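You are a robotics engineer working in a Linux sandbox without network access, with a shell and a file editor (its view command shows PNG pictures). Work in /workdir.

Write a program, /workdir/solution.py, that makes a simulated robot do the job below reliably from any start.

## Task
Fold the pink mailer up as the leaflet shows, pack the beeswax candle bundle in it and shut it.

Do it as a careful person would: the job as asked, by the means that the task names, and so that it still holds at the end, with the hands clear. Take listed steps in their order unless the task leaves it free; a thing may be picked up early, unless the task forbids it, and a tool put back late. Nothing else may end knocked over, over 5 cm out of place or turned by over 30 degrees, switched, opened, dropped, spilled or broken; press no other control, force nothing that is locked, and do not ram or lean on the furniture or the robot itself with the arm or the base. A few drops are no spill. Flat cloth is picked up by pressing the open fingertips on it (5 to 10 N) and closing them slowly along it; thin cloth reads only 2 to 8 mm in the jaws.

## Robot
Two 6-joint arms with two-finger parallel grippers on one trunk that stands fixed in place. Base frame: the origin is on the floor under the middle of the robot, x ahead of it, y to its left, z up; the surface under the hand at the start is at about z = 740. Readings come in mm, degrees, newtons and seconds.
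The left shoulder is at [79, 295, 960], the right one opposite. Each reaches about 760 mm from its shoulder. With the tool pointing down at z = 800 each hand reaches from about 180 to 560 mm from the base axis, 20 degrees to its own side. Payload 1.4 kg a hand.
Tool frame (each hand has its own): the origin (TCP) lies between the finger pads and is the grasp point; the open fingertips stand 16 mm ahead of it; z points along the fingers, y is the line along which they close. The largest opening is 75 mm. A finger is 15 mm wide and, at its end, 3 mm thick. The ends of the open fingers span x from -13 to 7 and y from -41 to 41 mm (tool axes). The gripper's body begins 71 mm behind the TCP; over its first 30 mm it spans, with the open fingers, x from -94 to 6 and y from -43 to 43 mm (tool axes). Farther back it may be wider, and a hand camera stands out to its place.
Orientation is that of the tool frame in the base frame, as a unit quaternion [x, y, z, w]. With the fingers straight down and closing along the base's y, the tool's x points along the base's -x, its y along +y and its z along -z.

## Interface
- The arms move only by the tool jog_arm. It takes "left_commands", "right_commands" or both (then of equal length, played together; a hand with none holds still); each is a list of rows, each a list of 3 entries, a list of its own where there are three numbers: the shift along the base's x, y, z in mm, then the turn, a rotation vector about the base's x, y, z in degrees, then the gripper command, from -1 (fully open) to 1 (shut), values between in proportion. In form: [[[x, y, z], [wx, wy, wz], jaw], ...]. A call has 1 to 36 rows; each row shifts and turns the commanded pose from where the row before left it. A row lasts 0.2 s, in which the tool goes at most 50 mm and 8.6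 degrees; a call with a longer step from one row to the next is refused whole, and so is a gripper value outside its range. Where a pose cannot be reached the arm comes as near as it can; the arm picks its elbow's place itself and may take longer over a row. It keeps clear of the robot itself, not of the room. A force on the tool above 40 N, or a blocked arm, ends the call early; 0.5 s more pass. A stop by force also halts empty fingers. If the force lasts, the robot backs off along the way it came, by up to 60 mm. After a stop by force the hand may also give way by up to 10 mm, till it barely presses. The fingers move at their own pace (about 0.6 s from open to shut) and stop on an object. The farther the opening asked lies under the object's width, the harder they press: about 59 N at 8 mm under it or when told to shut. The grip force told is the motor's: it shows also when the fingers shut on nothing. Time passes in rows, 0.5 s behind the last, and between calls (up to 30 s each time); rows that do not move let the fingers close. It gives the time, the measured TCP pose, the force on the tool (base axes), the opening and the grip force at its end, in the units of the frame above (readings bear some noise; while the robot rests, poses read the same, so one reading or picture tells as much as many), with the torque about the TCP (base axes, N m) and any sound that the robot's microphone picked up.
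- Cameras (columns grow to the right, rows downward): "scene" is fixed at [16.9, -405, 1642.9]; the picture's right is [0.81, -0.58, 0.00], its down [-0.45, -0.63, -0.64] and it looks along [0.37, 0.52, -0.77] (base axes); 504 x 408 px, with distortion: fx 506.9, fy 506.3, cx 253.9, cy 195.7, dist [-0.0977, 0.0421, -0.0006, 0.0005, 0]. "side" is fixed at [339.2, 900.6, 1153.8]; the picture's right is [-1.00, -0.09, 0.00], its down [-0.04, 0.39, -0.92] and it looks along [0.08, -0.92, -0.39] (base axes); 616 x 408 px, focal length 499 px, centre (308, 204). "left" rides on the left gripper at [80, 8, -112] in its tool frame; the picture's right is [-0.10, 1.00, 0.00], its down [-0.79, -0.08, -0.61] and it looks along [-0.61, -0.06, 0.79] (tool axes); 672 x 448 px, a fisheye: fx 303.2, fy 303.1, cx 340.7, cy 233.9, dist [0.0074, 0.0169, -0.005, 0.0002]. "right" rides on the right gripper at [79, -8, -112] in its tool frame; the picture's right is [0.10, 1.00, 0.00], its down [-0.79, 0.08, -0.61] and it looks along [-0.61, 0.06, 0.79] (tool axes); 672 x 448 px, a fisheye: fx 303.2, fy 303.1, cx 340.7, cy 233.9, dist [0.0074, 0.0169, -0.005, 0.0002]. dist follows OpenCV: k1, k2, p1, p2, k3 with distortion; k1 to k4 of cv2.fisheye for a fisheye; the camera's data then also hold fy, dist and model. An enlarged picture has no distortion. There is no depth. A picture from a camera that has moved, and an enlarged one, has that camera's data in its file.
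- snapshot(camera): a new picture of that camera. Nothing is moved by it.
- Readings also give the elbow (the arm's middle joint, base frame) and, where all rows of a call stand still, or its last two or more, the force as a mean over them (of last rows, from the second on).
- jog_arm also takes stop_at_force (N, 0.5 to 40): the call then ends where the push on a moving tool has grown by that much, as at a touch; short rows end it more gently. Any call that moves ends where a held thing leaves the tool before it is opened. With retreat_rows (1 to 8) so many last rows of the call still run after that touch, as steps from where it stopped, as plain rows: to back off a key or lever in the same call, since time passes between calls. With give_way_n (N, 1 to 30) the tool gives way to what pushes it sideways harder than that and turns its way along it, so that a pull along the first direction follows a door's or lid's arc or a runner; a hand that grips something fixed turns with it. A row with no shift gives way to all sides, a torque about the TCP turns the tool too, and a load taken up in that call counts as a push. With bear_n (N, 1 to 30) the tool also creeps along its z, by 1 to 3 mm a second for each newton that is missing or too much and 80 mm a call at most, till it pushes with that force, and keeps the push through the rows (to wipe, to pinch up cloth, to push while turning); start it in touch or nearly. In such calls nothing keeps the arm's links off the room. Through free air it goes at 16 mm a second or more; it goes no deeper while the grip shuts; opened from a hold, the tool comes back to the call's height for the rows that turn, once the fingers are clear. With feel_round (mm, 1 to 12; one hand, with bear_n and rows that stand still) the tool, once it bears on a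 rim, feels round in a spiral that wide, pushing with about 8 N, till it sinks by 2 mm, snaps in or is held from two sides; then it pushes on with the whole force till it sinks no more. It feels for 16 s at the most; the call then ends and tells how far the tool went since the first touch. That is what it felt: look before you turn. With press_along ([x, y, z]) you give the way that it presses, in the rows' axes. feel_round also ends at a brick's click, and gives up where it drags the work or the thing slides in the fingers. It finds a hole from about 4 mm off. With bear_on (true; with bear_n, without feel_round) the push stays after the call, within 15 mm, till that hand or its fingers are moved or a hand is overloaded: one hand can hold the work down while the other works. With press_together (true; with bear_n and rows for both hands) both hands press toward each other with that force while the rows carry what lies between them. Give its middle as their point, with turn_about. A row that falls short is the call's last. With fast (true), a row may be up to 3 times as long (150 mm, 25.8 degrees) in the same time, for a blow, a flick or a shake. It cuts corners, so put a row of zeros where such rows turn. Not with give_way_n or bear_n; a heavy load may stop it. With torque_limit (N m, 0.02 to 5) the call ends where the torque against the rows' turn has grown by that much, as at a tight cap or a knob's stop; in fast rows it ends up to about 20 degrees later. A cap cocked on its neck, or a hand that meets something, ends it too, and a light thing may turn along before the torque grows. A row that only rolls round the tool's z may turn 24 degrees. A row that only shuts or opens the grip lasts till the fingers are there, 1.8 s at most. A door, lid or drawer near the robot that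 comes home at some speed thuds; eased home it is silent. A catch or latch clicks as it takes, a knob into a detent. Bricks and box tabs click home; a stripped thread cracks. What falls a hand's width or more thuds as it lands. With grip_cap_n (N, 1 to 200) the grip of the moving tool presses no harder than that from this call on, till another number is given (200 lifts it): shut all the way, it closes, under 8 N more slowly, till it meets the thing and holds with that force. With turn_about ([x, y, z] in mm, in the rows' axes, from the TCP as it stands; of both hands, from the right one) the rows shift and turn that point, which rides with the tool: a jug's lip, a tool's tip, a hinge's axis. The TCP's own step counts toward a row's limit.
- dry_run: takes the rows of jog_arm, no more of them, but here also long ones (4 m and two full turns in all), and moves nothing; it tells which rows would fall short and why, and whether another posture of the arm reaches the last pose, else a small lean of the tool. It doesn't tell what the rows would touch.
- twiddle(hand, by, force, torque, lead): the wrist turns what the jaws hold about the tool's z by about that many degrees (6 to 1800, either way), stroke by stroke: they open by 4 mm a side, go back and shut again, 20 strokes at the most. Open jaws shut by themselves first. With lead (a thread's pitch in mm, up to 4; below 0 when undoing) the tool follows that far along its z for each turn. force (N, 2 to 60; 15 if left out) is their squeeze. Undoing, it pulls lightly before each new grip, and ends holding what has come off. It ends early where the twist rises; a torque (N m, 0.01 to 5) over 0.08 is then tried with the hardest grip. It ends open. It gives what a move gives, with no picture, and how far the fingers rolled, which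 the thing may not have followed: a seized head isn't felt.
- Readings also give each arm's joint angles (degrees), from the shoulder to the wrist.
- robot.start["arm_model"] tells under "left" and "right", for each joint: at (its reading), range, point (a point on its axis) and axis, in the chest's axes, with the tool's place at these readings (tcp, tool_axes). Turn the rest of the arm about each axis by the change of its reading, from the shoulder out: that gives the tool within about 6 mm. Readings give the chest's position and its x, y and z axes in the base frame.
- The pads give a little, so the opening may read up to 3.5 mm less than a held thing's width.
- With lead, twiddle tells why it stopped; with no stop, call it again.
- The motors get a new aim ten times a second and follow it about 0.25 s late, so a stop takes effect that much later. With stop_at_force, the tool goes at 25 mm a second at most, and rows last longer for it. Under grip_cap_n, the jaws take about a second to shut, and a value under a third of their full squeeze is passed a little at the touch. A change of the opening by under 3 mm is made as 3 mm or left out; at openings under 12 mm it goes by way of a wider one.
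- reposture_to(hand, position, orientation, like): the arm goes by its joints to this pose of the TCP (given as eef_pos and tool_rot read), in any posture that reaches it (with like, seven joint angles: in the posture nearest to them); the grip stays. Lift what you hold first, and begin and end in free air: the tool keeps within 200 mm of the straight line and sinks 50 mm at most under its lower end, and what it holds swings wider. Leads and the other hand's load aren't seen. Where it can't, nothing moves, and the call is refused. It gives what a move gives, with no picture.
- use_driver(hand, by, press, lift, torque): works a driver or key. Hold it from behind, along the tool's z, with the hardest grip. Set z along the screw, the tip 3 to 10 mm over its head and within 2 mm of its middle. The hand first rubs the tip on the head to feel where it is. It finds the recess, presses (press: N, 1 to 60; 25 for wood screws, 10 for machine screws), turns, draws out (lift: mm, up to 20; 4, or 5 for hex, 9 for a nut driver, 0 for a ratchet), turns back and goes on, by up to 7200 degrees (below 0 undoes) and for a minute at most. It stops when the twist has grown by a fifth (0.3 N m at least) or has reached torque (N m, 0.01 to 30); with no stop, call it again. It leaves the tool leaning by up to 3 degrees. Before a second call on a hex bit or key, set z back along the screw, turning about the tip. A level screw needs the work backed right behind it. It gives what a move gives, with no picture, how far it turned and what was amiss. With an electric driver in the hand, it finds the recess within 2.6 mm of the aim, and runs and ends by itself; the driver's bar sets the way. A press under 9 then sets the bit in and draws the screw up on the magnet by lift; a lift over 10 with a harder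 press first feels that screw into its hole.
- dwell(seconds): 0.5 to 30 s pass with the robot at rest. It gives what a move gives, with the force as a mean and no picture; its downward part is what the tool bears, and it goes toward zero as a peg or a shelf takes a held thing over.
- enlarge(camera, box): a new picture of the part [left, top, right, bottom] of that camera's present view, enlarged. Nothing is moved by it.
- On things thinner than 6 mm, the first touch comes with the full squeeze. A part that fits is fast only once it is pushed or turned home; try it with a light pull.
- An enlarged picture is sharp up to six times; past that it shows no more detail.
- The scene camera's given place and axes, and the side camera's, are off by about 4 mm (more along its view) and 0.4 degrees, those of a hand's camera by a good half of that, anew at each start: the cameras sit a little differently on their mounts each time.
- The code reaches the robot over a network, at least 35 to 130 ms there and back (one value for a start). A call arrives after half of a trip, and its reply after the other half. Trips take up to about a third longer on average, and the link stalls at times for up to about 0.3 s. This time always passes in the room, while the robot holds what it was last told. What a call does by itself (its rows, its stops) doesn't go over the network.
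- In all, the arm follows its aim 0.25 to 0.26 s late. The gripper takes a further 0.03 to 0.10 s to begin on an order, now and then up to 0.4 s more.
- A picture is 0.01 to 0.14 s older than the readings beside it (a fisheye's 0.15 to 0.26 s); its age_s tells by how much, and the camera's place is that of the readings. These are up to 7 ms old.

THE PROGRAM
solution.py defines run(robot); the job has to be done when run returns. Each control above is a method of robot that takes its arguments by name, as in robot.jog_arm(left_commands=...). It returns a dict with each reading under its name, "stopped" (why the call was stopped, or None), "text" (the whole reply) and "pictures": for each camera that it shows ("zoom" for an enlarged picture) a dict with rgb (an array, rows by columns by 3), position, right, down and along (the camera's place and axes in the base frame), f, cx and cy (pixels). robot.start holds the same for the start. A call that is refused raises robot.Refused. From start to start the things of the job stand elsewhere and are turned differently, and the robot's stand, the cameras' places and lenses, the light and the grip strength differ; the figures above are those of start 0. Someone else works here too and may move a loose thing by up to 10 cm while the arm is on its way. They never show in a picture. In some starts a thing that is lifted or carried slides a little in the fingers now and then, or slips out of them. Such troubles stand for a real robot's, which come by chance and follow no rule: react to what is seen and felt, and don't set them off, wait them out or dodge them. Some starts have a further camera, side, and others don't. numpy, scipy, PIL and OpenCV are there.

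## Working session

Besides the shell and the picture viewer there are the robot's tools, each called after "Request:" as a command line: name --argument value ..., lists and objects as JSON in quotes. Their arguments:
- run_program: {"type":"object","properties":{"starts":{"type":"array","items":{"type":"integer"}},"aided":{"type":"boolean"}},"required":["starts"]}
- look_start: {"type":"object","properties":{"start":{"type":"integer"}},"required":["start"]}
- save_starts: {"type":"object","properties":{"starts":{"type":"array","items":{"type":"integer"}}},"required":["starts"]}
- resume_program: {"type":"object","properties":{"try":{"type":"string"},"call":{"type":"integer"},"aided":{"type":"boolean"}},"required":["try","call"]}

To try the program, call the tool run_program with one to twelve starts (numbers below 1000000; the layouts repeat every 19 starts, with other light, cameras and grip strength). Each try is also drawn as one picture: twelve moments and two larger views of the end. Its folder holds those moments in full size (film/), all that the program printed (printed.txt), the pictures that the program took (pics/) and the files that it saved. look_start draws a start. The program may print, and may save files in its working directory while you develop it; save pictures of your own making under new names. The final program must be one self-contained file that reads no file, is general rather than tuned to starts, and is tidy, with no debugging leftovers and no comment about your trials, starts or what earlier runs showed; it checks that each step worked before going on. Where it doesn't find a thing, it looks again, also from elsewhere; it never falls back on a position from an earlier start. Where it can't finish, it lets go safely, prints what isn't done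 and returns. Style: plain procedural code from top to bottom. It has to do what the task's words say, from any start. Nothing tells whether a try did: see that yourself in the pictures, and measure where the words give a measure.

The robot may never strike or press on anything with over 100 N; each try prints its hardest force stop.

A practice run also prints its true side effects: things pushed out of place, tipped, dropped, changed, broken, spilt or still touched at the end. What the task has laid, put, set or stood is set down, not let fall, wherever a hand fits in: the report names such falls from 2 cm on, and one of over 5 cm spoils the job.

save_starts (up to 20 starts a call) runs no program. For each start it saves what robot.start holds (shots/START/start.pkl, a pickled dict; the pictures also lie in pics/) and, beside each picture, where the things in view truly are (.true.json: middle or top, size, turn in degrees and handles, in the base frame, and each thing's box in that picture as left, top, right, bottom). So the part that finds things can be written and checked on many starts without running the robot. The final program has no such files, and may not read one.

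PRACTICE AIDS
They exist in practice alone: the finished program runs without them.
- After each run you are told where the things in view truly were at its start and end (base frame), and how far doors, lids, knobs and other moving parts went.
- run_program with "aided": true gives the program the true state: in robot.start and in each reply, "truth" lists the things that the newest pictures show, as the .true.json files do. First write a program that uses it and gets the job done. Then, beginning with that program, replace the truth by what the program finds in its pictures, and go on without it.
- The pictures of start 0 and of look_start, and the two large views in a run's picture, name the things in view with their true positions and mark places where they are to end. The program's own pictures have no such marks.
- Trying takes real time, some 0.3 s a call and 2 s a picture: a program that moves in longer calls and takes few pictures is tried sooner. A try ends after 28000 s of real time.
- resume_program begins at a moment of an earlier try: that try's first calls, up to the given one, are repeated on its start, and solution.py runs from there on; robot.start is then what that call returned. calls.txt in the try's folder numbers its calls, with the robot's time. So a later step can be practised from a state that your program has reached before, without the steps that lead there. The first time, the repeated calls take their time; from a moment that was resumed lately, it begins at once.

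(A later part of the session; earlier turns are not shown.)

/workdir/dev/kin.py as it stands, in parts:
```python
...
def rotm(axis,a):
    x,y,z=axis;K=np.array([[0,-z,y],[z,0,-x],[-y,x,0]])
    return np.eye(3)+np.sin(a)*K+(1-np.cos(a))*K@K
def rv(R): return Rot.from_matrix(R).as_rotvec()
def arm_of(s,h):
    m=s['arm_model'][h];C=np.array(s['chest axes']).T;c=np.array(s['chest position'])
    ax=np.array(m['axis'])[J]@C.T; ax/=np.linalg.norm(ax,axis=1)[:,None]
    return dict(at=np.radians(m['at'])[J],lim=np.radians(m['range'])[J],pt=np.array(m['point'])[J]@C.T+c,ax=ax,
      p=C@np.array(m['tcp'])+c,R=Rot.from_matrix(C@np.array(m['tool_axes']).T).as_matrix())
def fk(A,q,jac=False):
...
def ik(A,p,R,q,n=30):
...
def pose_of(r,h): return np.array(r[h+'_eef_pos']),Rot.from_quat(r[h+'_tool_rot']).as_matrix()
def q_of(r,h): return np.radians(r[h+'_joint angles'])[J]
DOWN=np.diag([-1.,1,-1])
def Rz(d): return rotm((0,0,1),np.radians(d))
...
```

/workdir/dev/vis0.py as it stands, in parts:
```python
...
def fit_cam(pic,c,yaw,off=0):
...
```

```bash
cd /workdir
cat > dev/lib1.py <<'E'
import pickle
np.set_printoptions(precision=1,suppress=True,linewidth=200)
DEAD=np.radians([.35,1.65,1.0,1.1,1.05,.9])
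TIP=np.array([0,0,16.])
H={};W={}
def setup(robot):
    s=robot.start;W['robot']=robot;W['r']=s
    for h in('left','right'):
        A=W.get('arms',{}).get(h) or arm_of(s,h);q=q_of(s,h)
        H[h]=dict(A=A,cmd=pose_of(s,h),q=q,ff=np.zeros(6),off=np.zeros(6),shift=np.zeros(3),jaw=-1.,obs=[],mount=np.zeros(6))
def tip_of(h,q):
    a=H[h];p,R=fk(a['A'],q+a['off']);return p+a['shift']+R@TIP,R
def where(h): return tip_of(h,q_of(W['r'],h))
def aim(h): return tip_of(h,H[h]['q'])
def solve(h,p,R,q):
    a=H[h];A=dict(a['A'],at=a['A']['at']-a['off'])
    return ik(A,p-a['shift']-R@TIP,R,q)
def line(a,b,v=25,w=6):
    r=rv(b[1]@a[1].T);n=int(max(np.linalg.norm(b[0]-a[0])/v,np.degrees(np.linalg.norm(r))/w))+1
    return [(a[0]+(b[0]-a[0])*k/n,Rot.from_rotvec(r*k/n).as_matrix()@a[1]) for k in range(1,n+1)]
def path(h,way,v=25,w=6):
    out=[];a=aim(h)
    for b in way: out+=line(a,b,v,w);a=b
    return out
def rows_of(h,poses):
    a=H[h];rows=[]
    for t in poses:
        if len(t)>2: a['jaw']=t[2]
        q,e=solve(h,t[0],t[1],a['q'])
        if e>2: print('unreachable',h,t[0],round(e,1),np.degrees(q))
        a['ff']=np.clip(a['ff']+6*(q-a['q']),-DEAD,DEAD);a['q']=q
        p,R=fk(a['A'],q+a['ff']);d=p-a['cmd'][0];w=np.degrees(rv(R@a['cmd'][1].T))
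        k=max(1,np.linalg.norm(d)/49,np.linalg.norm(w)/8.5);d/=k;w/=k
        rows.append([d.tolist(),w.tolist(),float(a['jaw'])]);a['cmd']=(a['cmd'][0]+d,Rot.from_rotvec(np.radians(w)).as_matrix()@a['cmd'][1])
    return rows
def play(rest=1,opts={},**P):
    n=max(len(x) for x in P.values())+rest
    R={h:rows_of(h,x+[x[-1]]*(n-len(x))) for h,x in P.items()}
    for i in range(0,n,36):
        r=W['r']=W['robot'].jog_arm(**{h+'_commands':x[i:i+36] for h,x in R.items()},**opts)
        W['calls']=W.get('calls',0)+1
        ex=[l for l in r['text'].split('\n') if not any(l.startswith(k) for k in('clock','left_','right_','chest','left joints allow','right joints allow'))]
        if ex or r['stopped']: print('  !!',r['clock'],r['stopped'],ex)
    return r
def go(v=25,w=6,rest=1,**P): return play(rest,**{h:path(h,x if isinstance(x,list) else [x],v,w) for h,x in P.items()})
def jaws(**P): return play(3,**{h:[aim(h)+(x,)] for h,x in P.items()})
def M(u,v,z): return W['c']+W['Rm']@[u,v,z]
def loc(p): return W['Rm'].T@(p-W['c'])
def tool(roll,lean_u=0,lean_v=0):
    """roll: direction (deg, mailer frame) of the fingers' slanted side (-x); lean: where the wrist leans to"""
    a=np.hypot(lean_u,lean_v);L=rotm((-lean_v/a,lean_u/a,0),np.radians(a)) if a else np.eye(3)
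    return W['Rm']@L@Rz(roll)@DOWN
def angles(tag='',shot=None):
    r=W['robot'].snapshot(camera=shot) if shot else W['r']
    T=r.get('truth') or []
    ab=lambda n:''.join(w[0] for w in n.split()[2:])+('L' if n.endswith(' lid') else '')
    o=' '.join(f"{ab(t['name'])}={t['now']:.0f}" for t in T if 'now' in t and abs(t['now'])>.6)
    m=[t for t in T if t['name']=='pink mailer']
    if m: o+=f" | box {loc(np.array(m[0]['centre']))} yaw {m[0]['yaw']-W['yaw']:.0f} tilt {m[0].get('tilt')}"
    print(f"[{W['r']['clock']:.0f}s] {tag}: {o}")
def err(h,tag=''):
    print(f"   {tag} {h} aim {loc(aim(h)[0])} err {W['Rm'].T@(where(h)[0]-aim(h)[0])} F {W['Rm'].T@W['r'][h+'_ft_force']} w {W['r'][h+'_gripper_width']}")
def observe(h):
    pic=W['robot'].snapshot(camera=h)['pictures'][h];f=fit_cam(pic,M(0,0,2.6),W['yaw'])
    if f: H[h]['obs'].append((q_of(W['r'],h),pose_of(W['r'],h),pic['position'],f[1]))
def calibrate(h):
    a=H[h];Ms=[];Y=[];Wt=np.array([1,1,1,4,4,4.])
    for q,(p,R),pc,x in a['obs']:
        G=fk(a['A'],q,True)[2];G[:3]+=np.cross(G[3:].T,pc-p).T;G[:3]*=np.pi/180
        m=np.zeros((6,6));m[:3,:3]=R;m[3:,3:]=R
        Ms.append(np.hstack([G,m,np.eye(6)[:,:3]])*Wt[:,None]);Y.append(x*Wt)
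    Mx=np.vstack(Ms);y=np.hstack(Y);pr=np.r_[1,.6,.5,.5,.7,.7,[.6]*3,[6]*3,.25,.6,.6]
    x=np.linalg.solve(Mx.T@Mx+np.diag(pr**2),Mx.T@y)
    a['off']=np.radians(x[:6]);a['mount']=x[6:12];a['shift']=x[12:]
    print('cal',h,len(Y),x,'res',(y-Mx@x).std().round(2))
YAWS={-23:-23.12,-91:-90.62,-82:-81.94}
def park(h):
    sg=1 if h=='left' else -1
    return np.array([270,sg*400.,940]),Rz(sg*20)@DOWN
def prelude(robot):
    setup(robot);m=robot.start['truth'][0];W['yaw']=YAWS.get(m['yaw'],m['yaw']);W['Rm']=Rz(W['yaw']);W['c']=np.array(m['centre'][:2]+[740.])
    for h,o,sg in(('left','right',1),('right','left',-1)):
        go(**{o:park(o)})
        for (u,v,z,roll,lu,lv) in[(-40,-20,110,90,0,0),(-60,-40,90,20,-20,-15),(-20,20,100,150,10,-20),(-80,20,130,90,-25,0)]:
            go(**{h:(M(sg*u,v,z),tool(90+sg*(roll-90)-sg*15,sg*lu,lv))});observe(h)
        calibrate(h)
def save(name='state.pkl'):
    pickle.dump((H,{k:v for k,v in W.items() if k not in('robot','r')}),open(name,'wb'))
E
cat > dev/e1.py <<'E'
def arc(c,d,r,a0,a1,R,step=6):
    n=int(abs(a1-a0)/step)+1
    return [(M(*(np.array(c)+r*(np.cos(np.radians(a))*np.array(d)+np.sin(np.radians(a))*np.array([0,0,1.])))),R) for a in np.linspace(a0,a1,n+1)]
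def run(robot):
    prelude(robot)
    angles('start','scene')
    Rr=tool(90,30,0)
    go(right=[(M(70,30,60),Rr)]);jaws(right=1,left=1)
    go(right=(M(70,30,8),Rr),v=10);err('right')
    for z in(4,0,-4,-8,-12): go(right=(M(70,30,z),Rr));err('right')
    Rl=tool(180,0,-25)
    go(left=[(M(-50,-120,80),Rl)]);go(left=(M(-50,-120,8),Rl),v=10);err('left')
    for z in(4,0,-3): go(left=(M(-50,-120,z),Rl));err('left')
    for v in(-110,-106,-102,-98): go(left=(M(-50,v,-2),Rl),v=3);err('left');angles()
    robot.snapshot(camera='side')
    for a in(10,20,40,60,90):
        go(left=arc((-50,-54,1),(0,-1,0),42,max(0,a-10),a,Rl),v=5);err('left');angles(str(a))
    robot.snapshot(camera='side')
    for a in(90,110,130,150):
        go(left=arc((-50,-54,1),(0,-1,0),42,80,a,Rl),v=5);err('left');angles(str(a))
        go(left=arc((-50,-54,1),(0,-1,0),42,a,a-60,Rl),v=10);angles('released')
        W['r']=robot.dwell(seconds=5);angles('5s')
E
cat > mk.sh <<'E'
#!/bin/bash
# mk.sh file : builds dev solution.py
cd /workdir; (cat dev/kin.py; grep -v '^from kin' dev/vis0.py; cat dev/lib1.py; for f in "$@"; do cat dev/$f; done) > solution.py
E
chmod +x mk.sh; ./mk.sh e1.py
```

```text
(no output)
```

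Request:
run_program --starts '[13]' --aided true

```text
start 13: the program ran to its end; ended at 127 s after 55 calls; force stops 1, the hardest at 42 N; side effects: none; picture: runs/008_start13/film.png
truly, at the start (base frame, mm): pink mailer middle [398.0, 123.0, 741.0], turned -82.0 degrees; beeswax candle bundle middle [503.0, -161.0, 757.0], turned 23.0 degrees; pink mailer inside top [402.0, 124.0, 743.0], turned -82.0 degrees; pink mailer left front ear middle [304.0, 227.0, 741.0], turned to -0.0 degrees (shut 90.0, open 0.0); pink mailer left outer wall middle [381.0, 244.0, 741.0], turned to -0.0 degrees (shut 90.0, open 0.0); pink mailer left wall top middle [377.0, 272.0, 741.0], turned to 0.0 degrees (shut 90.0, open 0.0); pink mailer left inner wall middle [373.0, 300.0, 741.0], turned to 0.0 degrees (shut 90.0, open 0.0); pink mailer front wall middle [320.0, 112.0, 741.0], turned to 0.0 degrees (shut 90.0, open 0.0); pink mailer left back ear middle [459.0, 249.0, 741.0], turned to 0.0 degrees (shut 90.0, open 0.0); pink mailer back wall middle [477.0, 135.0, 741.0], turned to -0.0 degrees (shut 90.0, open 0.0); pink mailer left lid wing middle [541.0, 248.0, 741.0], turned to 0.0 degrees (shut 90.0, open 0.0); pink mailer right front ear middle [337.0, -2.0, 741.0], turned to -0.0 degrees (shut 90.0, open 0.0); pink mailer lid middle [554.0, 146.0, 741.0], turned to -0.0 degrees (shut 90.0, open 0.0); pink mailer right outer wall middle [415.0, 3.0, 741.0], turned to -0.0 degrees (shut 90.0, open 0.0); pink mailer right back ear middle [492.0, 20.0, 741.0], turned to 0.0 degrees (shut 90.0, open 0.0); pink mailer right wall top middle [419.0, -25.0, 741.0], turned to 0.0 degrees (shut 90.0, open 0.0)
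truly, at the end (base frame, mm): pink mailer middle [412.0, 118.0, 742.0], turned -79.0 degrees; beeswax candle bundle middle [503.0, -161.0, 757.0], turned 23.0 degrees; pink mailer inside top [416.0, 119.0, 743.0], turned -79.0 degrees; pink mailer right front ear middle [356.0, -10.0, 742.0], turned to 0.0 degrees (shut 90.0, open 0.0); pink mailer left front ear middle [314.0, 218.0, 742.0], turned to 0.0 degrees (shut 90.0, open 0.0); pink mailer front wall middle [334.0, 104.0, 742.0], turned to 0.0 degrees (shut 90.0, open 0.0); pink mailer left outer wall middle [390.0, 238.0, 742.0], turned to 0.0 degrees (shut 90.0, open 0.0); pink mailer right outer wall middle [434.0, -1.0, 742.0], turned to 0.0 degrees (shut 90.0, open 0.0); pink mailer left wall top middle [384.0, 266.0, 742.0], turned to 0.0 degrees (shut 90.0, open 0.0); pink mailer right wall top middle [440.0, -30.0, 742.0], turned to 0.0 degrees (shut 90.0, open 0.0); pink mailer left inner wall middle [379.0, 294.0, 742.0], turned to 0.0 degrees (shut 90.0, open 0.0); pink mailer right inner wall middle [445.0, -57.0, 742.0], turned to -0.0 degrees (shut 90.0, open 0.0); pink mailer left back ear middle [468.0, 247.0, 742.0], turned to 0.0 degrees (shut 90.0, open 0.0); pink mailer right back ear middle [510.0, 19.0, 742.0], turned to 0.0 degrees (shut 90.0, open 0.0); pink mailer back wall middle [490.0, 133.0, 742.0], turned to -0.0 degrees (shut 90.0, open 0.0); pink mailer left lid wing middle [549.0, 248.0, 742.0], turned to 0.0 degrees (shut 90.0, open 0.0)
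truly, parts that move: pink mailer left front ear turns from 90 (shut) to 0 (open) degrees: -0 at the start, -0 to -0 on the way, 0 at the end; pink mailer left outer wall turns from 90 (shut) to 0 (open) degrees: -0 at the start, -0 to -0 on the way, 0 at the end; pink mailer left wall top turns from 90 (shut) to 0 (open) degrees: 0 at the start, 0 to 0 on the way, 0 at the end; pink mailer left inner wall turns from 90 (shut) to 0 (open) degrees: 0 at the start, 0 to 0 on the way, 0 at the end; pink mailer front wall turns from 90 (shut) to 0 (open) degrees: 0 at the start, 0 to 0 on the way, 0 at the end; pink mailer left back ear turns from 90 (shut) to 0 (open) degrees: 0 at the start, 0 to 0 on the way, 0 at the end; pink mailer back wall turns from 90 (shut) to 0 (open) degrees: -0 at the start, -0 to -0 on the way, -0 at the end; pink mailer left lid wing turns from 90 (shut) to 0 (open) degrees: 0 at the start, 0 to 0 on the way, 0 at the end
8. ]
unreachable left [330.3 163.9 782.4] 24.8 [ 28.9   4.3 153.7   0.5 103.8 118. ]
unreachable left [334.5 164.5 782.9] 22.5 [ 28.2   4.8 153.    0.6 103.6 118. ]
unreachable left [338.7 165.1 783. ] 20.2 [ 27.5   5.4 152.2   0.5 103.3 118. ]
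unreachable left [343.  165.7 782.6] 18.0 [ 26.9   6.2 151.5   0.3 103.1 118. ]
unreachable left [347.1 166.3 781.9] 15.8 [ 26.2   7.  150.8   0.  102.9 118. ]
unreachable left [351.2 166.9 780.7] 13.8 [ 25.7   7.9 150.2  -0.4 102.7 118. ]
unreachable left [355.1 167.4 779.1] 11.9 [ 25.1   9.  149.6  -0.9 102.5 118. ]
unreachable left [358.8 168.  777.1] 10.2 [ 24.6  10.  149.   -1.5 102.3 118. ]
unreachable left [362.4 168.5 774.7] 8.6 [ 24.1  11.2 148.5  -2.3 102.1 118. ]
unreachable left [365.6 168.9 772. ] 7.1 [ 23.7  12.3 148.   -3.1 102.  118. ]
unreachable left [368.6 169.3 768.9] 5.8 [ 23.3  13.5 147.6  -3.9 101.8 118. ]
unreachable left [371.2 169.7 765.6] 4.7 [ 23.   14.8 147.3  -4.9 101.7 118. ]
unreachable left [373.5 170.  762. ] 3.7 [ 22.7  16.  147.   -5.9 101.6 118. ]
unreachable left [373.5 170.  762. ] 3.7 [ 22.7  16.  147.   -5.9 101.6 118. ]
  !! 118.3 None ['stops so far: 2, the hardest at 42 N']
    left aim [-50.  -18.4  21.7] err [-24.6  -6.7   4.5] F [-0.2 -3.   3. ] w 0.0
[118s] 150:  | box [ 6.9 13.2  2. ] yaw 3 tilt 0
unreachable left [373.5 170.  762. ] 3.7 [ 22.7  16.  147.   -5.9 101.6 118. ]
unreachable left [371.4 169.7 765.4] 4.6 [ 23.   14.9 147.3  -4.9 101.7 118. ]
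unreachable left [369.  169.4 768.5] 5.7 [ 23.3  13.7 147.6  -4.1 101.8 118. ]
unreachable left [366.2 169.  771.4] 6.9 [ 23.6  12.6 148.   -3.2 101.9 118. ]
unreachable left [363.2 168.6 774. ] 8.2 [ 24.   11.5 148.4  -2.5 102.1 118. ]
unreachable left [360.  168.1 776.3] 9.6 [ 24.4  10.4 148.8  -1.8 102.2 118. ]
unreachable left [356.6 167.6 778.3] 11.2 [ 24.9   9.4 149.4  -1.1 102.4 118. ]
unreachable left [353.  167.1 780. ] 12.9 [ 25.4   8.4 149.9  -0.6 102.6 118. ]
unreachable left [349.2 166.6 781.3] 14.8 [ 25.9   7.5 150.5  -0.2 102.8 118. ]
unreachable left [345.4 166.  782.2] 16.7 [ 26.5   6.6 151.1   0.2 103.  118. ]
unreachable left [341.5 165.5 782.8] 18.7 [ 27.1   5.9 151.8   0.4 103.2 118. ]
unreachable left [337.5 164.9 783. ] 20.8 [ 27.7   5.2 152.4   0.6 103.4 118. ]
unreachable left [337.5 164.9 783. ] 20.8 [ 27.7   5.2 152.4   0.6 103.4 118. ]
  !! 121.5 None ['stops so far: 2, the hardest at 42 N']
[122s] released:  | box [ 6.9 13.2  2. ] yaw 3 tilt 0
[127s] 5s:  | box [ 6.9 13.2  2. ] yaw 3 tilt 0
```

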